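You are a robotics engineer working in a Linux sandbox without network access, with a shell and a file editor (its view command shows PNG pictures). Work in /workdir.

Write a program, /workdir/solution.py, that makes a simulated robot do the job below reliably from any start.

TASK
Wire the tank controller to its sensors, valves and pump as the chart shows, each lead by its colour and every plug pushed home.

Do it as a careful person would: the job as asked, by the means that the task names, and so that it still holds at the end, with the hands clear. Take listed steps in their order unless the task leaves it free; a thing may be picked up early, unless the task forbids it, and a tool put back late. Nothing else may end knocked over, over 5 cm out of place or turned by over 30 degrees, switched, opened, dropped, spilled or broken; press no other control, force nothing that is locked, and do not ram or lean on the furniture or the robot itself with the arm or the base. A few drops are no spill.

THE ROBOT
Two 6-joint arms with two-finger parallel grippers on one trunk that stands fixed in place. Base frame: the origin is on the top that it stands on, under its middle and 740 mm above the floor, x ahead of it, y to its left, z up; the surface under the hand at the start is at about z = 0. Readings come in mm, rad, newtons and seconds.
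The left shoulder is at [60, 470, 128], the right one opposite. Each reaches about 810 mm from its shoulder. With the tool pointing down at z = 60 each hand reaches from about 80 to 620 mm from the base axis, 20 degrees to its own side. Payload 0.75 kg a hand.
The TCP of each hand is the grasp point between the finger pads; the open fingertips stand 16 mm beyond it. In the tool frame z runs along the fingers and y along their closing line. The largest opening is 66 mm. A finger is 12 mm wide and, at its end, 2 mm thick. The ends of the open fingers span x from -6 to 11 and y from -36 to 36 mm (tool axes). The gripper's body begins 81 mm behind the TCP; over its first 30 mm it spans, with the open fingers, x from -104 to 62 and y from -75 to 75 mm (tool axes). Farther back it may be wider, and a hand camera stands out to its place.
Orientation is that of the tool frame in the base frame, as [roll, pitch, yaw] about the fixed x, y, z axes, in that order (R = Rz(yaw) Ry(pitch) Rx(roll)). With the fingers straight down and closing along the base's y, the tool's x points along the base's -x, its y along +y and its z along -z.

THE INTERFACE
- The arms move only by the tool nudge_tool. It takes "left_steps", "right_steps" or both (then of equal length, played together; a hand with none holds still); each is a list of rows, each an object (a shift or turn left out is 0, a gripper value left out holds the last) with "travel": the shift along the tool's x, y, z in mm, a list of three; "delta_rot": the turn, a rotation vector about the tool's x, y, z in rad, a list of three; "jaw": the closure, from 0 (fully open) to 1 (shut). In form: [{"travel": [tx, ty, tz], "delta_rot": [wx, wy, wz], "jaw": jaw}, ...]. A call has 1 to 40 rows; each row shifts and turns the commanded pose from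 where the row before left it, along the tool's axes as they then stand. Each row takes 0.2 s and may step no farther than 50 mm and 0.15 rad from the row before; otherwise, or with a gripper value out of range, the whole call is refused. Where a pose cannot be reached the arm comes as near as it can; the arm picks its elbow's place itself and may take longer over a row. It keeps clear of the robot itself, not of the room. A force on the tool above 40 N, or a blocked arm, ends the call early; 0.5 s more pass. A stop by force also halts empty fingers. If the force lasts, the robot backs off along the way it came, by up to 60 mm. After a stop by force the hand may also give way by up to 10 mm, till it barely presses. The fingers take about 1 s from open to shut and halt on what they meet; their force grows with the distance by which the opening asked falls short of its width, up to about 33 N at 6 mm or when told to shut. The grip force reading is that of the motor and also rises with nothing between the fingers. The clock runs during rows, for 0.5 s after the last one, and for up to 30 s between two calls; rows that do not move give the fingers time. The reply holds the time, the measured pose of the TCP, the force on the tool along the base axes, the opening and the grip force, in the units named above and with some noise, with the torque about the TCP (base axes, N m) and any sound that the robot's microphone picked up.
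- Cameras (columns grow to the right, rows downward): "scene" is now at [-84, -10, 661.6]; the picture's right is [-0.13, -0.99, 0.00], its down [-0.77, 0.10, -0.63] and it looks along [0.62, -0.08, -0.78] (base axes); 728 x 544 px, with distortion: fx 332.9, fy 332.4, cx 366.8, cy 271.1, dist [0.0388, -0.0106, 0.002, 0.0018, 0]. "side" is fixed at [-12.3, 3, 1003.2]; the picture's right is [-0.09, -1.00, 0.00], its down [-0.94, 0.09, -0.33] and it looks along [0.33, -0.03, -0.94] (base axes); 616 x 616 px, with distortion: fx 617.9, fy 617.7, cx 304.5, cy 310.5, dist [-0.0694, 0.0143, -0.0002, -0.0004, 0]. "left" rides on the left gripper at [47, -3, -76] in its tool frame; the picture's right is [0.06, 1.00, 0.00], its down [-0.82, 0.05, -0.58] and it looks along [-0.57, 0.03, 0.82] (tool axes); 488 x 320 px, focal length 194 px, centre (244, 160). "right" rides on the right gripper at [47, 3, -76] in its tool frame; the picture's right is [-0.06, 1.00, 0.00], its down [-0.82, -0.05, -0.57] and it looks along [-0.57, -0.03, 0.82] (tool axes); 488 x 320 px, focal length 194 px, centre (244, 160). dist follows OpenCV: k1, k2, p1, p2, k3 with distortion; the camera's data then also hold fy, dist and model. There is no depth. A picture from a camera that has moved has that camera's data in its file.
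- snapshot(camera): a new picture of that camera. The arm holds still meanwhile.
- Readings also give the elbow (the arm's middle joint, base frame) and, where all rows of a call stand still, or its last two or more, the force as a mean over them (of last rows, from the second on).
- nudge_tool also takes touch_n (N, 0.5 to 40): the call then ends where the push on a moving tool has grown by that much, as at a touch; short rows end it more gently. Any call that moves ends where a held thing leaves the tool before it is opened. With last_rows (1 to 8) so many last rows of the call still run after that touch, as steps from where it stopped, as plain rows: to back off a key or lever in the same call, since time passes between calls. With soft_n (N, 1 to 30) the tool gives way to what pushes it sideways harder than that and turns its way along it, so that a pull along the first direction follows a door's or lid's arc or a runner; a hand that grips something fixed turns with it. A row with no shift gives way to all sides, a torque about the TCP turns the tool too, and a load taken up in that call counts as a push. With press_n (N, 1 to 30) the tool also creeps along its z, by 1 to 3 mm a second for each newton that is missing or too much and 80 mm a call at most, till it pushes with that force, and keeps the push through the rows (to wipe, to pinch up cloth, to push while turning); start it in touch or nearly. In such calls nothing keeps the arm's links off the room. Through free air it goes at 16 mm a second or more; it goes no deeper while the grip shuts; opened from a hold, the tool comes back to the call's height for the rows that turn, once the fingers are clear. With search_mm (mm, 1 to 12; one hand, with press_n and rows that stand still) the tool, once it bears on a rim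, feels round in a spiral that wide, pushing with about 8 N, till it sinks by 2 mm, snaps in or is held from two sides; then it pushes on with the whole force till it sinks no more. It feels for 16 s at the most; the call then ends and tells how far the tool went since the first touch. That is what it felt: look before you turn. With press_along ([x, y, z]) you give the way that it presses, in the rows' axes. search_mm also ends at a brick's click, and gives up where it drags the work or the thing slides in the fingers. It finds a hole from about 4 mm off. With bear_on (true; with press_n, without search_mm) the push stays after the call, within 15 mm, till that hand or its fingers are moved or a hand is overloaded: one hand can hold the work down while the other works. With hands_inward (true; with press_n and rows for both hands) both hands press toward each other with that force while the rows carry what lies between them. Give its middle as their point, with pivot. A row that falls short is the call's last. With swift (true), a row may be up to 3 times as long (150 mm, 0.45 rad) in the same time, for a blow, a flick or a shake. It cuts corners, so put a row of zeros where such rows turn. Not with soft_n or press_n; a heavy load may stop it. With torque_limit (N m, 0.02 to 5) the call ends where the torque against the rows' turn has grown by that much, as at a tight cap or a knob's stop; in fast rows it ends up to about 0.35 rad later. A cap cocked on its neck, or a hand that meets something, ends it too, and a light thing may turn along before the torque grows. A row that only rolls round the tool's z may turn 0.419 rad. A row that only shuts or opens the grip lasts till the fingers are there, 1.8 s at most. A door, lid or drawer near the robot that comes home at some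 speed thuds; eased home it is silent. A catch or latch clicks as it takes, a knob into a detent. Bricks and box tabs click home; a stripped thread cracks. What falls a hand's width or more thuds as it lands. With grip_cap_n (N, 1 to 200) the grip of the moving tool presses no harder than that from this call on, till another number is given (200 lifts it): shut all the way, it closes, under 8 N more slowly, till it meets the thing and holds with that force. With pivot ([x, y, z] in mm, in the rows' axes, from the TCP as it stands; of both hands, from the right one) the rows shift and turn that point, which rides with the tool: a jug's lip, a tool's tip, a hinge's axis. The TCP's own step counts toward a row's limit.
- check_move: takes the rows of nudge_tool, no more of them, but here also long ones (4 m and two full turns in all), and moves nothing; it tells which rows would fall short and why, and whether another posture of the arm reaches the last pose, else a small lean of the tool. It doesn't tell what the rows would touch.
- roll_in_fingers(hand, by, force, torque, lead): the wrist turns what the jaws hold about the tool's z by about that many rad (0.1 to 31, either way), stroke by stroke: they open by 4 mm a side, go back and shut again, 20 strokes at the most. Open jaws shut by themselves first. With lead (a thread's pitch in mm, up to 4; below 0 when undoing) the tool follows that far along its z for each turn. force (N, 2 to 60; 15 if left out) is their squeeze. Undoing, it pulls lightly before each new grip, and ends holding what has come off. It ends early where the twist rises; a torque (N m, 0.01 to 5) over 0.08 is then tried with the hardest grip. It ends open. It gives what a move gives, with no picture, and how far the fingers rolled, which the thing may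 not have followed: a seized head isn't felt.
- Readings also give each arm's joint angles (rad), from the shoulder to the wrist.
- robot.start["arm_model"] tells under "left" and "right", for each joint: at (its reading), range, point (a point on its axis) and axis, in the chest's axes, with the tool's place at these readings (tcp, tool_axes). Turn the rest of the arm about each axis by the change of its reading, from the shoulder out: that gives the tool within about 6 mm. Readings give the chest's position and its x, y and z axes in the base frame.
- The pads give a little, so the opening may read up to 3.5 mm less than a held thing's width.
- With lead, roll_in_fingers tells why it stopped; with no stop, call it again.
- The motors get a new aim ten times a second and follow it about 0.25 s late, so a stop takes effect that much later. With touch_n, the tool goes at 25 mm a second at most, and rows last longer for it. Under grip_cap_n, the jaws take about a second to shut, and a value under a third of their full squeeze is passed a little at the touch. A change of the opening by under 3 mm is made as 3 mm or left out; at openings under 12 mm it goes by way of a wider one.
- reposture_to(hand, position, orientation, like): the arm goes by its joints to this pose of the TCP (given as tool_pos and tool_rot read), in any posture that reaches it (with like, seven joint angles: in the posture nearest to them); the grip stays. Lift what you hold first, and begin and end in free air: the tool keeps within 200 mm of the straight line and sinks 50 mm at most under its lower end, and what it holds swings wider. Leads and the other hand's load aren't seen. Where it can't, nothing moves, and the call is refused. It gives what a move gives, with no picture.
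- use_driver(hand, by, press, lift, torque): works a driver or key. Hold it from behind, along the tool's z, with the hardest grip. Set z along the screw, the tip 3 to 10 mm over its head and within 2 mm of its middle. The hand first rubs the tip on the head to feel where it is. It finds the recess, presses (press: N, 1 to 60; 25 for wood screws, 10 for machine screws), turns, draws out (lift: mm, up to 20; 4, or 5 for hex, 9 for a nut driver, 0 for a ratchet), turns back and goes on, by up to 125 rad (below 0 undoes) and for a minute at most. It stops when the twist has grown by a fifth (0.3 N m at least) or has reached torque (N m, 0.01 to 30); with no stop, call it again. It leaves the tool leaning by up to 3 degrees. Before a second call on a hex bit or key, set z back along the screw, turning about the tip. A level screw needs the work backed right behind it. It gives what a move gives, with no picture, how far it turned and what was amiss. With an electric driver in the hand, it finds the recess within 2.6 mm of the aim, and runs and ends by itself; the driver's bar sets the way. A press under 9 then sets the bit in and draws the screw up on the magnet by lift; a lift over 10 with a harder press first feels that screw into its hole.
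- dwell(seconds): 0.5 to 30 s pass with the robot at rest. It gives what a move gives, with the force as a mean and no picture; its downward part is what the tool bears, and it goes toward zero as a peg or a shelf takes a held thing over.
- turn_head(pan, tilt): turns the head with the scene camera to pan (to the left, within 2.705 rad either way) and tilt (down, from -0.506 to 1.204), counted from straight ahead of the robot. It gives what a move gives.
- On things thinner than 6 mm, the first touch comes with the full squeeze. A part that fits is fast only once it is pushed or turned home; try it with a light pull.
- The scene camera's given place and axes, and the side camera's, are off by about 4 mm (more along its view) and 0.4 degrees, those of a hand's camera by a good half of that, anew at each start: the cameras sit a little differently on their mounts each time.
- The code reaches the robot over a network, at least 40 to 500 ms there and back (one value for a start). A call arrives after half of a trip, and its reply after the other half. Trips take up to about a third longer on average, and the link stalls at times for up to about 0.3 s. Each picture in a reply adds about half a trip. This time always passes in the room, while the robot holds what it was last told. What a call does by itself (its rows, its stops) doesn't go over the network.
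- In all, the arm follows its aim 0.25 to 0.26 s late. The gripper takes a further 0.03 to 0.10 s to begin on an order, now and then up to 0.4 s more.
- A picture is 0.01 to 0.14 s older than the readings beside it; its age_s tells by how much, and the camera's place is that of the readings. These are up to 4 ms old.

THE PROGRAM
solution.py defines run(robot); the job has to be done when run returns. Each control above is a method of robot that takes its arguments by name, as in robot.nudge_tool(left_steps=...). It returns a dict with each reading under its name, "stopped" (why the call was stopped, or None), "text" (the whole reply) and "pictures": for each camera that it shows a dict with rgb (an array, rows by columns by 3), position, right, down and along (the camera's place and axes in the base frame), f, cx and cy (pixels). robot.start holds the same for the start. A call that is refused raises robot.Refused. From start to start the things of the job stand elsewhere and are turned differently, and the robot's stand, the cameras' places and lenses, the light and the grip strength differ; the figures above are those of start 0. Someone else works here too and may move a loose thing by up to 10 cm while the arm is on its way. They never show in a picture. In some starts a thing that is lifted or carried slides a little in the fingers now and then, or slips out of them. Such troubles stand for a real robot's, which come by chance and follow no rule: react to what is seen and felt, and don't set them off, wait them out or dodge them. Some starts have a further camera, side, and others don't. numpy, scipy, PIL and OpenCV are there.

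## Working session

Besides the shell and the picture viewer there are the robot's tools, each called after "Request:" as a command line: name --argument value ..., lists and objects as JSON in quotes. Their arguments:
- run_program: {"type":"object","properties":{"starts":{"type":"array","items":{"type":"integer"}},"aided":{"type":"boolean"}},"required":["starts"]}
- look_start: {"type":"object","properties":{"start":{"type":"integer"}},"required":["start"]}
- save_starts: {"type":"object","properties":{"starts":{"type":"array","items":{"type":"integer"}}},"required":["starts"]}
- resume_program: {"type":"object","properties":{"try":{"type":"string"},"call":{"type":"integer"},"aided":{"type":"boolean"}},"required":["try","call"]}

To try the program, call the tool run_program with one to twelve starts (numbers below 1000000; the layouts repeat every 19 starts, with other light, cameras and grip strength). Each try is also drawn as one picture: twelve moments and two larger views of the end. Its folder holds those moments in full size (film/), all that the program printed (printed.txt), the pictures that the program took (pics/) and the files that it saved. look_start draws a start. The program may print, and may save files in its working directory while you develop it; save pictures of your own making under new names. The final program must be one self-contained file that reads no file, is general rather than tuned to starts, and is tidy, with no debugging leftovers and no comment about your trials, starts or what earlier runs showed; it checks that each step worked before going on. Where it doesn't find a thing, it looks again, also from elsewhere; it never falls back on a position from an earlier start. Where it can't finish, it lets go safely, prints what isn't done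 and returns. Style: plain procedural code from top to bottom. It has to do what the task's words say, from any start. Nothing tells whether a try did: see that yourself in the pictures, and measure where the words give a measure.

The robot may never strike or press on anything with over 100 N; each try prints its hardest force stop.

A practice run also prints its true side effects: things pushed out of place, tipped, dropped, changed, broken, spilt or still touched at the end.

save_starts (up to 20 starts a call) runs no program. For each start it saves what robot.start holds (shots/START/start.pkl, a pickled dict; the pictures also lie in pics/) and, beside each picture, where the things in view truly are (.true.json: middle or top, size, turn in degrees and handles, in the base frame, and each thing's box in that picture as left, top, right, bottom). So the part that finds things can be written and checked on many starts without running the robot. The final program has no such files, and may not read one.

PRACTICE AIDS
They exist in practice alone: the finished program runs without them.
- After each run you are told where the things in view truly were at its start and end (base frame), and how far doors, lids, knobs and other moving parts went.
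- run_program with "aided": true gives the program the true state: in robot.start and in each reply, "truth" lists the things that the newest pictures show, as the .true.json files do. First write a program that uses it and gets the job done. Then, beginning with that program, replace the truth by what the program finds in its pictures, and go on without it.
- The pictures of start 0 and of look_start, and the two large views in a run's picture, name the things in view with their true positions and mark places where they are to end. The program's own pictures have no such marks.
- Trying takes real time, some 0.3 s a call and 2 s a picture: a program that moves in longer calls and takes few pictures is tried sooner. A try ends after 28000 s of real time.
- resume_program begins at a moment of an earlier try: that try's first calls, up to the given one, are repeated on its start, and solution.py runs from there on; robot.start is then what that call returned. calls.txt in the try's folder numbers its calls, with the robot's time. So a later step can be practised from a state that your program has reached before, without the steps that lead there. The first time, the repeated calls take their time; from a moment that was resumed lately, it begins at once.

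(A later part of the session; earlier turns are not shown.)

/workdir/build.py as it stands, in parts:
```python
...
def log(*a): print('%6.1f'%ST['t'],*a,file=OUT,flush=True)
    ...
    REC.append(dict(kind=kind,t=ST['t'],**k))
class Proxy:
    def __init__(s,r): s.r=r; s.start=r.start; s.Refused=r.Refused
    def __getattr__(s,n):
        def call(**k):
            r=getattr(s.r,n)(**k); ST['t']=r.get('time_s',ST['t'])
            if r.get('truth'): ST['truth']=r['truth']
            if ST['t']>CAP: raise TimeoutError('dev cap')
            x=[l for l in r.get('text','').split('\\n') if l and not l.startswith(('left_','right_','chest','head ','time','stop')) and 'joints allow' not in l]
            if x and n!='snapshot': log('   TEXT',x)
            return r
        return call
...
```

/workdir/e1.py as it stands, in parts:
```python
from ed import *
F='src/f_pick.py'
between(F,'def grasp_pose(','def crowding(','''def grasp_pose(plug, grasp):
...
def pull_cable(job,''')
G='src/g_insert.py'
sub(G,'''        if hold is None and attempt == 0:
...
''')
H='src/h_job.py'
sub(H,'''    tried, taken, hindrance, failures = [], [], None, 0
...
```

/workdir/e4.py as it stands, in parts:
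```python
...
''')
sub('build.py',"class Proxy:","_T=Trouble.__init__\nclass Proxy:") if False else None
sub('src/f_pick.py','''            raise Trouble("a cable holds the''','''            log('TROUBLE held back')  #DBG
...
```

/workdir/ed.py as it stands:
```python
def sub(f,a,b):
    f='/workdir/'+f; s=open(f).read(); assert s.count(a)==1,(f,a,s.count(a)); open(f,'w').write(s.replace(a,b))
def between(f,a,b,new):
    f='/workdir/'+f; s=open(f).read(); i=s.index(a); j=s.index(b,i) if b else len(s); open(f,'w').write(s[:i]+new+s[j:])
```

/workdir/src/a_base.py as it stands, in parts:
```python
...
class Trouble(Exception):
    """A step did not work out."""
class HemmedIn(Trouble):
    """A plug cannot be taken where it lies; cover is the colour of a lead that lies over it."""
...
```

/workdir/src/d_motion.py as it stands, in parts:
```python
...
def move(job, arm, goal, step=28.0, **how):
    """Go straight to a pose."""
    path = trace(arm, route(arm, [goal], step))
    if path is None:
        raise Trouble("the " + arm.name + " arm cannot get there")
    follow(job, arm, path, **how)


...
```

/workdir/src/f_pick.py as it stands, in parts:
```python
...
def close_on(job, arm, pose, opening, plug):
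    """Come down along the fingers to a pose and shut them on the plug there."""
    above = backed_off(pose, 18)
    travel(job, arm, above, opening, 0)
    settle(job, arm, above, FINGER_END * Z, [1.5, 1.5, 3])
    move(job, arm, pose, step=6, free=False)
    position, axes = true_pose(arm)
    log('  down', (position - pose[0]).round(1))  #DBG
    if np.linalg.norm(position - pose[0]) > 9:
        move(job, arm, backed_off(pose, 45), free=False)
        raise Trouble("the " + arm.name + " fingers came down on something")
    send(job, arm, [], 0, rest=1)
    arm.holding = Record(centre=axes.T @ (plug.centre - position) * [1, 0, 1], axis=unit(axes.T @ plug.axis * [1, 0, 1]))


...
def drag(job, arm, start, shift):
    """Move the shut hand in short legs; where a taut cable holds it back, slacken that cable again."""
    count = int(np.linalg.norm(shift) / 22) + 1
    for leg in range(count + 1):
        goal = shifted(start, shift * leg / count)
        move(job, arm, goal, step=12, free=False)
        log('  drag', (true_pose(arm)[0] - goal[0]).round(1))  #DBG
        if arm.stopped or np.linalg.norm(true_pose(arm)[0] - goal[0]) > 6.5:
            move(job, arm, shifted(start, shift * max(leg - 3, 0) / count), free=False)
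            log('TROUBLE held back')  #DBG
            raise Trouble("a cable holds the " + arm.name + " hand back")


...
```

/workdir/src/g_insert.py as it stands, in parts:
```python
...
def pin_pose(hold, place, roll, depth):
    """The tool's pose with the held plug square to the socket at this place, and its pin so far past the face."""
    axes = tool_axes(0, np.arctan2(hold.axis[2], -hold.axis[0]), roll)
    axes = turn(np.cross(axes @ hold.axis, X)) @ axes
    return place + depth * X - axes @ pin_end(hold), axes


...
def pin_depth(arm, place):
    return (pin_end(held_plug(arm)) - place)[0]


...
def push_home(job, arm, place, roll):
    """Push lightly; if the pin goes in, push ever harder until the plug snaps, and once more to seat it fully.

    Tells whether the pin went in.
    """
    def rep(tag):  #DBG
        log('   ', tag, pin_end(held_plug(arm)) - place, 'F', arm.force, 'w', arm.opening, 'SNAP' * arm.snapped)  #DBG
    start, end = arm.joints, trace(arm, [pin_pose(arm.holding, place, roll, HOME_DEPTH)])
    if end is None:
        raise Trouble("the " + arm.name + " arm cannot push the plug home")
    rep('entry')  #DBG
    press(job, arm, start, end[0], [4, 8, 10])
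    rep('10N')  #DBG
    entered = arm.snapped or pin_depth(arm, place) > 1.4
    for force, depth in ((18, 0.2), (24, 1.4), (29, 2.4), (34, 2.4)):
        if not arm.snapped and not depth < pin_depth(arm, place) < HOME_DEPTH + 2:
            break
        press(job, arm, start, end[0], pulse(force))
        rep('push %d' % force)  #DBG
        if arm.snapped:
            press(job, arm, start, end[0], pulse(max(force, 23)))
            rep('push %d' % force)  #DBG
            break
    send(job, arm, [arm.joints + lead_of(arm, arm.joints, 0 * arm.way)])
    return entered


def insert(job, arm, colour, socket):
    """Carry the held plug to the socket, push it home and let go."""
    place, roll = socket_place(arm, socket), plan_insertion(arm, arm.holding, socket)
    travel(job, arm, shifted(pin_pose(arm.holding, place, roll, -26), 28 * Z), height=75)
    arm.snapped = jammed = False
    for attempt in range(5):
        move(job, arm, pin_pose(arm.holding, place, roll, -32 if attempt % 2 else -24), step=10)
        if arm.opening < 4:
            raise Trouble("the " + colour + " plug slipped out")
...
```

```bash
cd /workdir; cp -r src src_024; cat > e5.py <<'E'
from ed import *
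H='src/h_job.py'; F='src/f_pick.py'; G='src/g_insert.py'
sub(F,'''raise Trouble("the " + arm.name + " fingers came down on something")''','''raise HemmedIn("the " + arm.name + " fingers came down on something")''')
sub(G,'''def insert(job''','''def holds_fast(job, arm, place, roll):
    """Whether a plug that went in without a snap stays under a light pull; if so, it is pushed once more."""
    depth = pin_depth(arm, place)
    move(job, arm, pin_pose(arm.holding, place, roll, depth - 10), step=4, free=False)
    log('  tug', round(depth, 1), round(pin_depth(arm, place), 1))  #DBG
    if pin_depth(arm, place) < depth - 5:
        return False
    move(job, arm, pin_pose(arm.holding, place, roll, depth), step=4, free=False)
    push_home(job, arm, place, roll)
    return True


def insert(job''')
sub(G,'''        if arm.snapped:
            job.seated''','''        if arm.snapped or (jammed and holds_fast(job, arm, place, roll)):
            job.seated''')
sub(F,"            log('TROUBLE held back')  #DBG\n","")
s=open('build.py').read()
s=s.replace("class Proxy:","""class suppress:
    def __init__(s,*k): s.k=k
    def __enter__(s): pass
    def __exit__(s,t,v,b):
        if t and issubclass(t,s.k): log('TROUBLE',v); return True
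class Proxy:""")
open('build.py','w').write(s)
E
python3 e5.py; python3 build.py 2000; python3 -c "import solution"; cat src/b_bench.py
```

```text
1794 lines


# ---------------------------------------------------------------- the equipment and its edges
# Sockets are numbered: first the ports from left to right, then the devices from left to right.

PORTS = 5
PORT_PLACES = 46.0 * (PORTS // 2 - np.arange(PORTS))
SOCKET_HEIGHT = 40.0
CONTROLLER_HEIGHT = 78.4
DEVICE_HEIGHT = 72.5
NAME_HEIGHT = 61.9


def label_edges(centre, across, along, count):
    """Points on the rim of a white label: place, direction toward the bright side, surface normal."""
    normal = unit(np.cross(across, along))
    edges = []
    for sign in (1, -1):
        edges += [(centre + sign * along + t * across, -sign * unit(along), normal)
                  for t in np.linspace(-0.8, 0.8, count)]
        edges += [(centre + sign * across + t * along, -sign * unit(across), normal) for t in (-0.6, 0, 0.6)]
    return edges


def ring_edges(radius, sign, count):
    ways = [np.array([0, np.cos(a), np.sin(a)]) for a in np.arange(count) * 2 * np.pi / count]
    return [(SOCKET_HEIGHT * Z + radius * way, sign * way, -X) for way in ways]


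PORT_EDGES = np.array(label_edges(np.array([-0.2, 0, 64.0]), -9.2 * Y, 8.3 * Z, 4)
                      + label_edges(np.array([15.0, 0, CONTROLLER_HEIGHT]), -10.2 * Y, 9.4 * X, 4)
                      + ring_edges(7.2, 1, 16) + ring_edges(9.75, -1, 16))
DEVICE_EDGES = np.array(label_edges(np.array([-0.2, 0, NAME_HEIGHT]), -31.2 * Y, 6.6 * Z, 7) + ring_edges(7.3, 1, 32))


def socket_edges(sockets):
    """Edge points around the given sockets, and the socket of each."""
    parts = [PORT_EDGES if socket < PORTS else DEVICE_EDGES for socket in sockets]
    return np.concatenate(parts), np.repeat(sockets, [len(part) for part in parts])


def socket_places(fit):
    """The y of every socket."""
    return np.r_[PORT_PLACES, fit[DEVICES]]


def edge_places(fit, edges, owners):
    return edges[:, 0] + socket_places(fit)[owners, None] * Y


def picture_normals(camera, points, inward, along):
    """Pixels of edge points, and the edges' normals in the picture, toward the inward side."""
    pixels = project(camera, points)
    tangent = project(camera, points + 0.1 * along) - pixels
    normals = unit(np.c_[-tangent[:, 1], tangent[:, 0]] + 1e-12)
    return pixels, normals * np.sign((normals * (project(camera, points + 0.1 * inward) - pixels)).sum(1))[:, None]


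def seen_edges(camera, points, edges):
    """Pixels and normals of the equipment's edges, and which of them face the camera."""
    pixels, normals = picture_normals(camera, points, edges[:, 1], np.cross(edges[:, 1], edges[:, 2]))
    sight = unit(points - camera.position)
    return pixels, normals, ((sight * edges[:, 2]).sum(1) < -0.35) & (sight @ camera.axes[:, 2] > 0.6)


def find_steps(image, pixels, normals, reach):
    """The sharpest rise of a grey image, or change of a colour image, along each normal: its pixel and steepness."""
    offsets = np.arange(-reach - 0.5, reach + 0.51, 0.25)
    probes = pixels[:, None] + offsets[:, None] * normals[:, None]
    values = np.array([sample(channel, probes) for channel in cv2.split(image)])
    rise = values[..., 4:] - values[..., :-4]
    rise = rise[0] if len(rise) == 1 else np.linalg.norm(rise, axis=0)
    best = rise.argmax(1)
    steepness = rise.max(1)
    near = np.abs(np.arange(rise.shape[1]) - best[:, None]) <= 5
    weights = np.maximum(rise - 0.6 * steepness[:, None], 0) * near + 1e-9
    found = (weights * offsets[2:-2]).sum(1) / weights.sum(1)
    return pixels + found[:, None] * normals, steepness * ((best > 0) & (best < rise.shape[1] - 1))


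def edge_image(camera):
    """The red channel sets the labels and socket rings off best."""
    red = camera.rgb[..., 0].astype(np.float32)
    return cv2.GaussianBlur(red / np.percentile(red, 97), (0, 0), 0.6)


def slopes(camera, blur):
    image = cv2.GaussianBlur(edge_image(camera), (0, 0), blur)
    slope = np.dstack([cv2.Sobel(image, -1, 1, 0), cv2.Sobel(image, -1, 0, 1)])
    return slope / (np.linalg.norm(slope, axis=2, keepdims=True) + 0.2)


def nearest(image, pixels):
    columns = np.clip(pixels[..., 0].round().astype(int), 0, image.shape[1] - 1)
    return image[np.clip(pixels[..., 1].round().astype(int), 0, image.shape[0] - 1), columns]


def agreement(slope, pixels, normals):
    """How well the picture's slopes agree with edges expected at these pixels."""
    return (nearest(slope, pixels) * normals).sum((-1, -2))


def tealness(rgb):
    return np.log((rgb[..., 1:].min(-1) + 12.0) / (rgb[..., 0] + 12.0))


def find_controller(camera):
    """x, y and heading of the bench frame from a picture of the head camera, or None."""
    top = rectify(camera, tealness(camera.rgb), np.array([620, 400, 60.0]), -4 * Y, -4 * X, (200, 100))
    row, column = np.unravel_index(cv2.blur(top, (60, 25)).argmax(), top.shape)
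    edges, owners = socket_edges(range(PORTS))
    points = edges[:, 0] + PORT_PLACES[owners, None] * Y
    slope = slopes(camera, 0.7)
    shifts = np.mgrid[-60:61:2, -70:71:2, 0:1].reshape(3, -1).T
    best_score, best_place = 0.15 * len(edges), None
    for heading in np.radians([-6, -3, 0, 3, 6]):
        place = np.array([580 - 4 * row, 400 - 4 * column, heading])
        trial = placed(camera, *to_bench(place, (camera.position, camera.axes)))
        scores = agreement(slope, project(trial, points + shifts[:, None]), seen_edges(trial, points, edges)[1])
        if scores.max() > best_score:
            best_score, best_place = scores.max(), place + turn(Z * heading) @ shifts[scores.argmax()]
    return best_place


def find_devices(camera):
    """The y of the five dark sockets beside the controller, or None."""
    face = cv2.blur(rectify(camera, edge_image(camera), np.array([0, -600, SOCKET_HEIGHT - 20]), Y, Z, (1201, 41)), (7, 5))
    around = np.min([np.roll(face, shift, (0, 1))
                     for shift in ((0, 15), (0, -15), (14, 0), (14, 14), (14, -14), (-20, 0))], 0)
    places = np.arange(-600.0, 601)
    darkness = ((around - face) / (around + 0.1))[17:24].max(0)
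    darkness *= (np.abs(places) > 150) & (np.abs(places) < 560) & (face[40] > 1.05 * face[3])
    found = []
    while len(found) < PORTS and darkness.max() > 0.1:
        found.append(places[darkness.argmax()])
        darkness[np.abs(places - found[-1]) < 60] = 0
    return sorted(found, reverse=True) if len(found) == PORTS else None


def rough_aim(camera, mask, points, edges, reach):
    """The change of the camera's pose that brings the expected edges roughly onto those in the picture."""
    slope = slopes(camera, 1.3) * mask[..., None]
    shifts = np.mgrid[-reach:reach + 1:2, -reach:reach + 1:2].reshape(2, -1).T
    best_score, best_change = -np.inf, None
    for roll, closer in product(*(step * np.arange(-count, count + 1) for step, count in ((0.03, reach // 9), (7, reach // 14)))):
        trial = nudged(camera, np.outer([closer, roll], camera.axes[:, 2]).ravel())
        pixels, normals, facing = seen_edges(trial, points, edges)
        trials = pixels[facing] + shifts[:, None]
        scores = agreement(slope, trials, normals[facing]) / (nearest(mask, trials).sum(1) + 30)
        right, down = shifts[scores.argmax()] * 0.9 / camera.focal
        if scores.max() > best_score:
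            best_score, best_change = scores.max(), np.r_[closer * camera.axes[:, 2], camera.axes @ [down, -right, roll]]
    return best_change


def match_edges(camera, mask, fit, sockets, reach, spread):
    """The change of the camera's pose that fits the edges around these sockets, and the edges found."""
    edges, owners = socket_edges(sockets)
    points = edge_places(fit, edges, owners)
    image = edge_image(camera)
    change = rough_aim(camera, mask, points, edges, reach)
    for reach in (4, 3, 2.5, 2, 1.5):
        pixels, normals, facing = seen_edges(nudged(camera, change), points, edges)
        found, steepness = find_steps(image, pixels, normals, reach)
        expected = facing & (sample(mask, pixels) > 0.99)
        good = expected & (steepness > 0.025)

        def misfit(change):
            apart = project(nudged(camera, change), points[good]) - found[good]
            return np.r_[(apart * normals[good]).sum(1) / 0.5, change / spread]

        result = least_squares(misfit, change, loss="soft_l1", x_scale=spread, ftol=1e-4)
        change = result.x
    good[good] = np.abs(result.fun[:-6]) < 1.6
    return Record(change=change, edges=edges[good], owners=owners[good], pixels=found[good], normals=normals[good],
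                  share=good.sum() / max(expected.sum(), 1))


# ---------------------------------------------------------------- calibrating an arm on the equipment

def calibrate(arm):
    """Fit the arm's errors and the equipment's place to all the arm's views of the equipment."""
    def misfit(fit):
        parts = [(fit - arm.first_fit) / SPREAD]
        for camera, match in arm.views:
            apart = project(on_hand(arm, camera, fit), edge_places(fit, match.edges, match.owners)) - match.pixels
            parts.append((apart * match.normals).sum(1) * 10 / np.sqrt(len(apart) + 40))
        return np.concatenate(parts)

    arm.fit = least_squares(misfit, arm.fit, x_scale=SPREAD, ftol=1e-3).x


def devices_in_view(camera, mask, fit):
    """The fit with each device that the picture shows moved along the row onto its edges."""
    fit, slope = fit.copy(), slopes(camera, 0.7) * mask[..., None]
    shifts = np.arange(-14, 14.1, 0.5)
    for device in range(PORTS):
        points = DEVICE_EDGES[:, 0] + fit[DEVICES][device] * Y
        _, normals, facing = seen_edges(camera, points, DEVICE_EDGES)
        scores = agreement(slope, project(camera, points[facing] + shifts[:, None, None] * Y), normals[facing])
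        if scores.max() > 0.3 * len(points):
            fit[DEVICES][device] += shifts[scores.argmax()]
    return fit


def add_view(arm, camera):
    """Find the equipment in a hand picture and add it to the arm's calibration; False if it isn't found."""
    doubt = 1 / (1 + len(arm.views))
    view, mask, spread = on_hand(arm, camera), free_of_fingers(arm, camera), np.r_[[20 * doubt] * 3, [0.1] * 3]
    match = match_edges(view, mask, arm.fit, range(2 * PORTS if arm.views else PORTS), 8 + 2 * int(18 * doubt), spread)
    view = nudged(view, match.change)
    match = match_edges(view, mask, devices_in_view(view, mask, arm.fit), range(2 * PORTS), 4, spread)
    log('view', arm.name, len(match.pixels), round(match.share, 2), match.change.round(3))  #DBG
    if match.share < 0.8 or len(match.pixels) < 30:
        return False
    arm.views.append((camera, match))
    calibrate(arm)
    return True
```

Request:
run_program --starts '[47,49,51,52,53,54,55,56,57,58,60,61]'

```text
start 47: the program ran to its end; ended at 589 s after 392 calls; force stops 0; side effects: none; picture: runs/025_start47/film.png
truly, at the start (base frame, mm): blue lead middle [144.0, 32.0, 3.0]; blue plug middle [145.0, 279.0, 7.0], turned 173.0 degrees; blue plug middle [143.0, -215.0, 7.0], turned 173.0 degrees; yellow lead middle [218.0, -52.0, 5.0]; yellow plug middle [287.0, 179.0, 8.0], turned 146.0 degrees; yellow plug middle [206.0, -297.0, 8.0], turned -4.0 degrees; green lead middle [232.0, 192.0, 4.0]; green plug middle [244.0, 438.0, 8.0], turned 8.0 degrees; green plug middle [217.0, -54.0, 8.0], turned 177.0 degrees; red lead middle [223.0, 89.0, 4.0]; red plug middle [216.0, 335.0, 8.0], turned 177.0 degrees; red plug middle [249.0, -155.0, 8.0], turned 8.0 degrees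; white lead middle [313.0, 147.0, 3.0]; white plug middle [316.0, 394.0, 7.0], turned 174.0 degrees; white plug middle [309.0, -99.0, 7.0], turned 171.0 degrees; wiring chart middle [584.0, 70.0, 187.0], turned -90.0 degrees
truly, at the end (base frame, mm): blue lead middle [244.0, 260.0, 18.0]; blue plug middle [356.0, 400.0, 39.0], turned 19.0 degrees; blue plug middle [356.0, 126.0, 40.0], turned -91.0 degrees; yellow lead middle [277.0, 109.0, 17.0]; yellow plug middle [356.0, 280.0, 40.0], turned 89.0 degrees; yellow plug middle [355.0, 33.0, 40.0], turned 155.0 degrees; green lead middle [267.0, 54.0, 19.0]; green plug middle [356.0, 172.0, 40.0], turned -93.0 degrees; green plug middle [355.0, -120.0, 40.0], turned 78.0 degrees; red lead middle [267.0, -48.0, 16.0]; red plug middle [356.0, 80.0, 40.0], turned 90.0 degrees; red plug middle [356.0, -220.0, 40.0], turned 89.0 degrees; white lead middle [252.0, -168.0, 17.0]; white plug middle [356.0, -12.0, 40.0], turned -82.0 degrees; white plug middle [356.0, -320.0, 40.0], turned 118.0 degrees; rail stops carton middle [540.0, -586.0, 23.0], turned -87.0 degrees
All leads are wired and pushed home.

start 49: the program ran to its end; ended at 672 s after 460 calls; force stops 0; side effects: none; picture: runs/025_start49/film.png
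truly, at the start (base frame, mm): blue lead middle [151.0, -14.0, 3.0]; blue plug middle [135.0, 233.0, 7.0], turned 177.0 degrees; blue plug middle [167.0, -260.0, 7.0], turned 177.0 degrees; yellow lead middle [211.0, -148.0, 3.0]; yellow plug middle [211.0, 99.0, 7.0], turned 174.0 degrees; yellow plug middle [212.0, -395.0, 7.0], turned 174.0 degrees; green lead middle [255.0, 97.0, 3.0]; green plug middle [257.0, 344.0, 7.0], turned 165.0 degrees; green plug middle [250.0, -150.0, 7.0], turned 158.0 degrees; red lead middle [309.0, -92.0, 3.0]; red plug middle [350.0, 144.0, 7.0], turned 174.0 degrees; red plug middle [293.0, -325.0, 7.0], turned -167.0 degrees; white lead middle [336.0, 3.0, 28.0]; white plug middle [469.0, 63.0, 85.0], turned 59.0 degrees; white plug middle [327.0, -214.0, 7.0], turned 3.0 degrees; wiring chart middle [584.0, -30.0, 187.0], turned -90.0 degrees
truly, at the end (base frame, mm): blue lead middle [244.0, 160.0, 19.0]; blue plug middle [356.0, 300.0, 40.0], turned -116.0 degrees; blue plug middle [356.0, 26.0, 40.0], turned 81.0 degrees; yellow lead middle [252.0, 43.0, 15.0]; yellow plug middle [356.0, 180.0, 40.0], turned -110.0 degrees; yellow plug middle [355.0, -67.0, 40.0], turned -87.0 degrees; green lead middle [249.0, -65.0, 18.0]; green plug middle [356.0, 72.0, 40.0], turned 85.0 degrees; green plug middle [356.0, -220.0, 40.0], turned 93.0 degrees; red lead middle [254.0, -167.0, 16.0]; red plug middle [355.0, -20.0, 40.0], turned 66.0 degrees; red plug middle [356.0, -320.0, 40.0], turned 143.0 degrees; white lead middle [258.0, -244.0, 18.0]; white plug middle [355.0, -112.0, 39.0], turned -92.0 degrees; white plug middle [355.0, -419.0, 40.0], turned -92.0 degrees; tie mounts carton middle [540.0, 633.0, 15.0], turned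 -86.0 degrees
All leads are wired and pushed home.

start 51: the program ran to its end; ended at 681 s after 456 calls; force stops 0; side effects: none; picture: runs/025_start51/film.png
truly, at the start (base frame, mm): blue lead middle [226.0, 139.0, 3.0]; blue plug middle [227.0, 385.0, 7.0], turned 172.0 degrees; blue plug middle [220.0, -106.0, 7.0], turned -176.0 degrees; yellow lead middle [233.0, -62.0, 4.0]; yellow plug middle [192.0, 182.0, 7.0], turned -10.0 degrees; yellow plug middle [270.0, -306.0, 7.0], turned -179.0 degrees; green lead middle [288.0, 45.0, 4.0]; green plug middle [278.0, 291.0, 7.0], turned 1.0 degrees; green plug middle [292.0, -202.0, 7.0], turned -178.0 degrees; red lead middle [277.0, 48.0, 4.0]; red plug middle [330.0, 286.0, 7.0], turned 173.0 degrees; red plug middle [217.0, -190.0, 7.0], turned -146.0 degrees; white lead middle [382.0, 116.0, 3.0]; white plug middle [385.0, 363.0, 7.0], turned 174.0 degrees; white plug middle [378.0, -131.0, 7.0], turned 171.0 degrees; wiring chart middle [635.0, 20.0, 187.0], turned -90.0 degrees
truly, at the end (base frame, mm): blue lead middle [294.0, 209.0, 19.0]; blue plug middle [406.0, 350.0, 40.0], turned -91.0 degrees; blue plug middle [406.0, 76.0, 40.0], turned -91.0 degrees; yellow lead middle [289.0, 102.0, 18.0]; yellow plug middle [406.0, 230.0, 40.0], turned -87.0 degrees; yellow plug middle [406.0, -16.0, 40.0], turned 91.0 degrees; green lead middle [301.0, -32.0, 17.0]; green plug middle [406.0, 122.0, 40.0], turned -82.0 degrees; green plug middle [406.0, -170.0, 40.0], turned 100.0 degrees; red lead middle [312.0, -88.0, 22.0]; red plug middle [406.0, 30.0, 40.0], turned 15.0 degrees; red plug middle [406.0, -270.0, 40.0], turned 87.0 degrees; white lead middle [302.0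, -218.0, 17.0]; white plug middle [405.0, -62.0, 39.0], turned 5.0 degrees; white plug middle [406.0, -370.0, 40.0], turned 114.0 degrees; rail stops carton middle [590.0, -636.0, 23.0], turned -87.0 degrees
All leads are wired and pushed home.

start 52: the program ran to its end; ended at 642 s after 409 calls; force stops 0; side effects: none; picture: runs/025_start52/film.png
truly, at the start (base frame, mm): blue lead middle [236.0, 143.0, 4.0]; blue plug middle [262.0, 386.0, 7.0], turned 173.0 degrees; blue plug middle [216.0, -100.0, 7.0], turned 160.0 degrees; yellow lead middle [222.0, 43.0, 3.0]; yellow plug middle [204.0, 289.0, 7.0], turned 171.0 degrees; yellow plug middle [253.0, -202.0, 7.0], turned -174.0 degrees; green lead middle [307.0, 45.0, 3.0]; green plug middle [311.0, 292.0, 7.0], turned 174.0 degrees; green plug middle [304.0, -201.0, 7.0], turned 171.0 degrees; red lead middle [326.0, -26.0, 3.0]; red plug middle [335.0, 221.0, 7.0], turned 166.0 degrees; red plug middle [318.0, -273.0, 7.0], turned 172.0 degrees; white lead middle [374.0, -39.0, 3.0]; white plug middle [389.0, 208.0, 7.0], turned 171.0 degrees; white plug middle [358.0, -285.0, 7.0], turned 168.0 degrees; wiring chart middle [635.0, 20.0, 187.0], turned -90.0 degrees
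truly, at the end (base frame, mm): blue lead middle [294.0, 210.0, 18.0]; blue plug middle [406.0, 350.0, 40.0], turned -122.0 degrees; blue plug middle [406.0, 76.0, 40.0], turned -92.0 degrees; yellow lead middle [289.0, 101.0, 18.0]; yellow plug middle [406.0, 230.0, 40.0], turned -82.0 degrees; yellow plug middle [406.0, -16.0, 39.0], turned -114.0 degrees; green lead middle [298.0, -27.0, 17.0]; green plug middle [406.0, 122.0, 40.0], turned -89.0 degrees; green plug middle [406.0, -170.0, 40.0], turned 102.0 degrees; red lead middle [300.0, -124.0, 17.0]; red plug middle [405.0, 30.0, 40.0], turned -90.0 degrees; red plug middle [406.0, -270.0, 40.0], turned 108.0 degrees; white lead middle [306.0, -195.0, 20.0]; white plug middle [405.0, -62.0, 40.0], turned 64.0 degrees; white plug middle [406.0, -370.0, 40.0], turned -80.0 degrees; rail stops carton middle [590.0, -636.0, 23.0], turned -87.0 degrees
All leads are wired and pushed home.

start 53: the program ran to its end; ended at 641 s after 424 calls; force stops 0; side effects: none; picture: runs/025_start53/film.png
truly, at the start (base frame, mm): blue lead middle [206.0, 58.0, 3.0]; blue plug middle [172.0, 303.0, 7.0], turned 174.0 degrees; blue plug middle [240.0, -186.0, 8.0], turned -83.0 degrees; yellow lead middle [240.0, -52.0, 3.0]; yellow plug middle [271.0, 193.0, 7.0], turned 170.0 degrees; yellow plug middle [209.0, -297.0, 7.0], turned 168.0 degrees; green lead middle [328.0, 179.0, 3.0]; green plug middle [373.0, 422.0, 7.0], turned 163.0 degrees; green plug middle [284.0, -64.0, 7.0], turned 163.0 degrees; red lead middle [316.0, -45.0, 3.0]; red plug middle [319.0, 202.0, 8.0], turned -92.0 degrees; red plug middle [313.0, -292.0, 7.0], turned 16.0 degrees; white lead middle [375.0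, 41.0, 3.0]; white plug middle [388.0, 287.0, 7.0], turned 172.0 degrees; white plug middle [362.0, -206.0, 7.0], turned 169.0 degrees; wiring chart middle [635.0, 20.0, 187.0], turned -90.0 degrees
truly, at the end (base frame, mm): blue lead middle [295.0, 214.0, 20.0]; blue plug middle [406.0, 350.0, 40.0], turned -89.0 degrees; blue plug middle [406.0, 76.0, 40.0], turned -83.0 degrees; yellow lead middle [306.0, 114.0, 19.0]; yellow plug middle [406.0, 230.0, 40.0], turned -81.0 degrees; yellow plug middle [406.0, -16.0, 40.0], turned -95.0 degrees; green lead middle [297.0, -18.0, 18.0]; green plug middle [406.0, 122.0, 40.0], turned -88.0 degrees; green plug middle [406.0, -170.0, 40.0], turned -91.0 degrees; red lead middle [300.0, -120.0, 16.0]; red plug middle [406.0, 30.0, 40.0], turned -90.0 degrees; red plug middle [406.0, -270.0, 40.0], turned -97.0 degrees; white lead middle [301.0, -219.0, 17.0]; white plug middle [405.0, -62.0, 39.0], turned -84.0 degrees; white plug middle [406.0, -370.0, 40.0], turned -104.0 degrees; rail stops carton middle [590.0, -636.0, 23.0], turned -87.0 degrees
All leads are wired and pushed home.

start 54: the program ran to its end; ended at 560 s after 377 calls; force stops 0; side effects: none; picture: runs/025_start54/film.png
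truly, at the start (base frame, mm): blue lead middle [148.0, 28.0, 3.0]; blue plug middle [153.0, 275.0, 7.0], turned 172.0 degrees; blue plug middle [142.0, -219.0, 7.0], turned 172.0 degrees; yellow lead middle [236.0, -32.0, 4.0]; yellow plug middle [330.0, 190.0, 7.0], turned -36.0 degrees; yellow plug middle [218.0, -272.0, 7.0], turned -175.0 degrees; green lead middle [209.0, 88.0, 3.0]; green plug middle [233.0, 334.0, 7.0], turned 173.0 degrees; green plug middle [185.0, -157.0, 7.0], turned 169.0 degrees; red lead middle [274.0, -3.0, 3.0]; red plug middle [270.0, 244.0, 7.0], turned 159.0 degrees; red plug middle [285.0, -250.0, 7.0], turned 169.0 degrees; white lead middle [293.0, 99.0, 3.0]; white plug middle [285.0, 346.0, 7.0], turned 172.0 degrees; white plug middle [297.0, -148.0, 7.0], turned 165.0 degrees; wiring chart middle [582.0, 61.0, 187.0], turned -91.0 degrees
truly, at the end (base frame, mm): blue lead middle [245.0, 261.0, 17.0]; blue plug middle [356.0, 400.0, 40.0], turned 91.0 degrees; blue plug middle [356.0, 126.0, 40.0], turned 106.0 degrees; yellow lead middle [273.0, 110.0, 21.0]; yellow plug middle [356.0, 280.0, 40.0], turned -89.0 degrees; yellow plug middle [356.0, 34.0, 40.0], turned -93.0 degrees; green lead middle [248.0, 22.0, 16.0]; green plug middle [356.0, 172.0, 40.0], turned -57.0 degrees; green plug middle [356.0, -120.0, 40.0], turned -88.0 degrees; red lead middle [279.0, -101.0, 14.0]; red plug middle [356.0, 80.0, 40.0], turned -88.0 degrees; red plug middle [356.0, -220.0, 40.0], turned -69.0 degrees; white lead middle [253.0, -161.0, 14.0]; white plug middle [355.0, -12.0, 39.0], turned -86.0 degrees; white plug middle [355.0, -320.0, 39.0], turned 152.0 degrees; rail stops carton middle [540.0, -586.0, 23.0],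 turned -87.0 degrees
All leads are wired and pushed home.

start 55: the program ran to its end; ended at 549 s after 422 calls; force stops 0; side effects: none; picture: runs/025_start55/film.png
truly, at the start (base frame, mm): blue lead middle [211.0, 93.0, 3.0]; blue plug middle [211.0, 339.0, 7.0], turned 164.0 degrees; blue plug middle [223.0, -151.0, 7.0], turned 149.0 degrees; yellow lead middle [213.0, 75.0, 4.0]; yellow plug middle [249.0, 319.0, 7.0], turned 170.0 degrees; yellow plug middle [181.0, -169.0, 7.0], turned 171.0 degrees; green lead middle [306.0, 119.0, 4.0]; green plug middle [314.0, 364.0, 7.0], turned 127.0 degrees; green plug middle [304.0, -126.0, 7.0], turned -179.0 degrees; red lead middle [286.0, 20.0, 4.0]; red plug middle [325.0, 264.0, 7.0], turned -13.0 degrees; red plug middle [259.0, -224.0, 7.0], turned 176.0 degrees; white lead middle [363.0, 76.0, 3.0]; white plug middle [366.0, 323.0, 7.0], turned 174.0 degrees; white plug middle [360.0, -171.0, 7.0], turned 172.0 degrees; wiring chart middle [634.0, 70.0, 187.0], turned -90.0 degrees
truly, at the end (base frame, mm): blue lead middle [294.0, 260.0, 19.0]; blue plug middle [406.0, 400.0, 40.0], turned -167.0 degrees; blue plug middle [406.0, 126.0, 40.0], turned -85.0 degrees; yellow lead middle [290.0, 152.0, 17.0]; yellow plug middle [406.0, 280.0, 40.0], turned -76.0 degrees; yellow plug middle [406.0, 34.0, 40.0], turned -67.0 degrees; green lead middle [311.0, 23.0, 15.0]; green plug middle [406.0, 172.0, 40.0], turned 90.0 degrees; green plug middle [406.0, -120.0, 40.0], turned 91.0 degrees; red lead middle [302.0, -76.0, 17.0]; red plug middle [406.0, 80.0, 40.0], turned -90.0 degrees; red plug middle [406.0, -220.0, 40.0], turned -92.0 degrees; white lead middle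 [302.0, -180.0, 17.0]; white plug middle [405.0, -13.0, 40.0], turned -85.0 degrees; white plug middle [405.0, -320.0, 40.0], turned 119.0 degrees; rail stops carton middle [590.0, -586.0, 23.0], turned -87.0 degrees
All leads are wired and pushed home.

start 56: the program ran to its end; ended at 881 s after 495 calls; force stops 0; side effects: none; picture: runs/025_start56/film.png
truly, at the start (base frame, mm): blue lead middle [244.0, 120.0, 3.0]; blue plug middle [259.0, 366.0, 7.0], turned 173.0 degrees; blue plug middle [230.0, -126.0, 7.0], turned 179.0 degrees; yellow lead middle [242.0, -35.0, 4.0]; yellow plug middle [195.0, 207.0, 7.0], turned 17.0 degrees; yellow plug middle [291.0, -276.0, 7.0], turned -172.0 degrees; green lead middle [309.0, 50.0, 3.0]; green plug middle [326.0, 296.0, 7.0], turned 171.0 degrees; green plug middle [292.0, -196.0, 7.0], turned 168.0 degrees; red lead middle [344.0, -47.0, 5.0]; red plug middle [349.0, 199.0, 7.0], turned 3.0 degrees; red plug middle [334.0, -293.0, 7.0], turned -178.0 degrees; white lead middle [356.0, 121.0, 3.0]; white plug middle [352.0, 367.0, 7.0], turned 174.0 degrees; white plug middle [357.0, -126.0, 7.0], turned 159.0 degrees; wiring chart middle [635.0, 20.0, 187.0], turned -90.0 degrees
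truly, at the end (base frame, mm): blue lead middle [294.0, 210.0, 18.0]; blue plug middle [406.0, 350.0, 40.0], turned 84.0 degrees; blue plug middle [406.0, 76.0, 40.0], turned -90.0 degrees; yellow lead middle [304.0, 73.0, 17.0]; yellow plug middle [406.0, 229.0, 40.0], turned -61.0 degrees; yellow plug middle [406.0, -16.0, 40.0], turned -90.0 degrees; green lead middle [317.0, 2.0, 23.0]; green plug middle [406.0, 122.0, 40.0], turned 74.0 degrees; green plug middle [405.0, -170.0, 40.0], turned 93.0 degrees; red lead middle [304.0, -104.0, 21.0]; red plug middle [406.0, 30.0, 40.0], turned -89.0 degrees; red plug middle [405.0, -270.0, 40.0], turned -115.0 degrees; white lead middle [318.0, -184.0, 22.0]; white plug middle [406.0, -62.0, 40.0], turned -89.0 degrees; white plug middle [405.0, -369.0, 40.0], turned 176.0 degrees; rail stops carton middle [590.0, -636.0, 23.0], turned -87.0 degrees
All leads are wired and pushed home.

start 57: the program ran to its end; ended at 534 s after 379 calls; force stops 0; side effects: none; picture: runs/025_start57/film.png
truly, at the start (base frame, mm): blue lead middle [187.0, -55.0, 3.0]; blue plug middle [149.0, 188.0, 7.0], turned -178.0 degrees; blue plug middle [226.0, -299.0, 7.0], turned -177.0 degrees; yellow lead middle [309.0, -96.0, 4.0]; yellow plug middle [255.0, 143.0, 7.0], turned -173.0 degrees; yellow plug middle [375.0, -331.0, 7.0], turned -173.0 degrees; green lead middle [283.0, 17.0, 4.0]; green plug middle [278.0, 261.0, 7.0], turned -176.0 degrees; green plug middle [296.0, -226.0, 7.0], turned -174.0 degrees; red lead middle [335.0, -108.0, 3.0]; red plug middle [348.0, 136.0, 7.0], turned 170.0 degrees; red plug middle [333.0, -349.0, 7.0], turned -171.0 degrees; white lead middle [372.0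, 38.0, 3.0]; white plug middle [377.0, 284.0, 7.0], turned 169.0 degrees; white plug middle [393.0, -206.0, 7.0], turned -176.0 degrees; wiring chart middle [634.0, -30.0, 187.0], turned -90.0 degrees
truly, at the end (base frame, mm): blue lead middle [294.0, 160.0, 19.0]; blue plug middle [405.0, 300.0, 41.0], turned -128.0 degrees; blue plug middle [406.0, 26.0, 40.0], turned -87.0 degrees; yellow lead middle [322.0, 8.0, 19.0]; yellow plug middle [406.0, 180.0, 40.0], turned -70.0 degrees; yellow plug middle [406.0, -66.0, 40.0], turned -90.0 degrees; green lead middle [309.0, -74.0, 19.0]; green plug middle [406.0, 72.0, 40.0], turned 26.0 degrees; green plug middle [406.0, -220.0, 40.0], turned 90.0 degrees; red lead middle [337.0, -156.0, 25.0]; red plug middle [405.0, -319.0, 40.0], turned 90.0 degrees; red plug middle [406.0, -20.0, 40.0], turned 90.0 degrees; white lead middle [307.0, -260.0, 17.0]; white plug middle [406.0, -112.0, 39.0], turned 62.0 degrees; white plug middle [406.0, -420.0, 40.0], turned 91.0 degrees
All leads are wired and pushed home.

start 58: the program ran to its end; ended at 556 s after 380 calls; force stops 0; side effects: none; picture: runs/025_start58/film.png
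truly, at the start (base frame, mm): blue lead middle [211.0, -119.0, 3.0]; blue plug middle [194.0, 127.0, 7.0], turned 177.0 degrees; blue plug middle [227.0, -366.0, 7.0], turned 177.0 degrees; yellow lead middle [269.0, -231.0, 3.0]; yellow plug middle [269.0, 16.0, 7.0], turned 173.0 degrees; yellow plug middle [268.0, -478.0, 7.0], turned 173.0 degrees; green lead middle [382.0, 33.0, 3.0]; green plug middle [383.0, 280.0, 7.0], turned 174.0 degrees; green plug middle [381.0, -214.0, 7.0], turned 172.0 degrees; red lead middle [293.0, -51.0, 3.0]; red plug middle [277.0, 196.0, 7.0], turned 172.0 degrees; red plug middle [308.0, -297.0, 7.0], turned 178.0 degrees; white lead middle [349.0, -69.0, 3.0]; white plug middle [331.0, 177.0, 7.0], turned 179.0 degrees; white plug middle [367.0, -315.0, 7.0], turned 176.0 degrees; wiring chart middle [635.0, -90.0, 187.0], turned -90.0 degrees
truly, at the end (base frame, mm): blue lead middle [294.0, 110.0, 18.0]; blue plug middle [406.0, 250.0, 40.0], turned -91.0 degrees; blue plug middle [406.0, -24.0, 40.0], turned -92.0 degrees; yellow lead middle [290.0, 3.0, 18.0]; yellow plug middle [406.0, 130.0, 40.0], turned 37.0 degrees; yellow plug middle [406.0, -116.0, 40.0], turned -93.0 degrees; green lead middle [298.0, -126.0, 18.0]; green plug middle [406.0, 22.0, 40.0], turned -88.0 degrees; green plug middle [406.0, -270.0, 40.0], turned 91.0 degrees; red lead middle [300.0, -222.0, 18.0]; red plug middle [406.0, -70.0, 40.0], turned -90.0 degrees; red plug middle [406.0, -370.0, 40.0], turned -97.0 degrees; white lead middle [302.0, -322.0, 17.0]; white plug middle [405.0, -162.0, 39.0], turned 47.0 degrees; white plug middle [406.0, -470.0, 40.0], turned 91.0 degrees; tie mounts carton middle [590.0, 583.0, 15.0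], turned -86.0 degrees
All leads are wired and pushed home.

start 60: the program ran to its end; ended at 672 s after 511 calls; force stops 0; side effects: none; picture: runs/025_start60/film.png
truly, at the start (base frame, mm): blue lead middle [257.0, 50.0, 3.0]; blue plug middle [282.0, 295.0, 7.0], turned 167.0 degrees; blue plug middle [233.0, -196.0, 7.0], turned 167.0 degrees; yellow lead middle [354.0, -207.0, 4.0]; yellow plug middle [271.0, 12.0, 7.0], turned 40.0 degrees; yellow plug middle [348.0, -449.0, 7.0], turned 170.0 degrees; green lead middle [301.0, -52.0, 4.0]; green plug middle [320.0, 193.0, 7.0], turned 169.0 degrees; green plug middle [318.0, -296.0, 7.0], turned -167.0 degrees; red lead middle [305.0, -145.0, 3.0]; red plug middle [329.0, 95.0, 7.0], turned 172.0 degrees; red plug middle [290.0, -382.0, 7.0], turned -168.0 degrees; white lead middle [385.0, -51.0, 4.0]; white plug middle [390.0, 193.0, 7.0], turned -179.0 degrees; white plug middle [403.0, -291.0, 7.0], turned -156.0 degrees; wiring chart middle [630.0, -100.0, 187.0], turned -90.0 degrees
truly, at the end (base frame, mm): blue lead middle [294.0, 110.0, 18.0]; blue plug middle [406.0, 250.0, 40.0], turned 25.0 degrees; blue plug middle [406.0, -24.0, 40.0], turned 58.0 degrees; yellow lead middle [340.0, -4.0, 14.0]; yellow plug middle [406.0, 130.0, 40.0], turned -91.0 degrees; yellow plug middle [406.0, -116.0, 40.0], turned 89.0 degrees; green lead middle [298.0, -122.0, 17.0]; green plug middle [406.0, 22.0, 39.0], turned 82.0 degrees; green plug middle [406.0, -270.0, 40.0], turned 88.0 degrees; red lead middle [300.0, -226.0, 18.0]; red plug middle [406.0, -70.0, 40.0], turned -90.0 degrees; red plug middle [406.0, -370.0, 40.0], turned 129.0 degrees; white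 lead middle [304.0, -317.0, 18.0]; white plug middle [406.0, -162.0, 40.0], turned -85.0 degrees; white plug middle [405.0, -469.0, 40.0], turned 102.0 degrees; tie mounts carton middle [590.0, 583.0, 15.0], turned -86.0 degrees
All leads are wired and pushed home.

start 61: the program ran to its end; ended at 508 s after 372 calls; force stops 0; side effects: none; picture: runs/025_start61/film.png
truly, at the start (base frame, mm): blue lead middle [201.0, -51.0, 3.0]; blue plug middle [218.0, 195.0, 7.0], turned 169.0 degrees; blue plug middle [185.0, -297.0, 7.0], turned 170.0 degrees; yellow lead middle [273.0, -23.0, 3.0]; yellow plug middle [258.0, 223.0, 7.0], turned 177.0 degrees; yellow plug middle [288.0, -269.0, 7.0], turned 177.0 degrees; green lead middle [337.0, 139.0, 4.0]; green plug middle [290.0, 381.0, 7.0], turned -170.0 degrees; green plug middle [382.0, -103.0, 8.0], turned -76.0 degrees; red lead middle [361.0, -23.0, 4.0]; red plug middle [390.0, 220.0, 7.0], turned 171.0 degrees; red plug middle [331.0, -266.0, 7.0], turned 157.0 degrees; white lead middle [357.0, 19.0, 3.0]; white plug middle [346.0, 265.0, 7.0], turned 180.0 degrees; white plug middle [375.0, -226.0, 7.0], turned 174.0 degrees; wiring chart middle [633.0, 23.0, 187.0], turned -91.0 degrees
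truly, at the end (base frame, mm): blue lead middle [294.0, 209.0, 18.0]; blue plug middle [406.0, 350.0, 39.0], turned 60.0 degrees; blue plug middle [406.0, 75.0, 40.0], turned 92.0 degrees; yellow lead middle [289.0, 101.0, 17.0]; yellow plug middle [406.0, 230.0, 40.0], turned -89.0 degrees; yellow plug middle [406.0, -16.0, 40.0], turned -91.0 degrees; green lead middle [297.0, -23.0, 18.0]; green plug middle [406.0, 122.0, 40.0], turned -89.0 degrees; green plug middle [406.0, -170.0, 40.0], turned -91.0 degrees; red lead middle [310.0, -129.0, 18.0]; red plug middle [406.0, 30.0, 40.0], turned -89.0 degrees; red plug middle [405.0, -270.0, 40.0], turned -97.0 degrees; white lead middle [305.0, -211.0, 17.0]; white plug middle [406.0, -62.0, 40.0], turned 91.0 degrees; white plug middle [406.0, -370.0, 40.0], turned 142.0 degrees; rail stops carton middle [590.0, -636.0, 23.0], turned -87.0 degrees
All leads are wired and pushed home.
```

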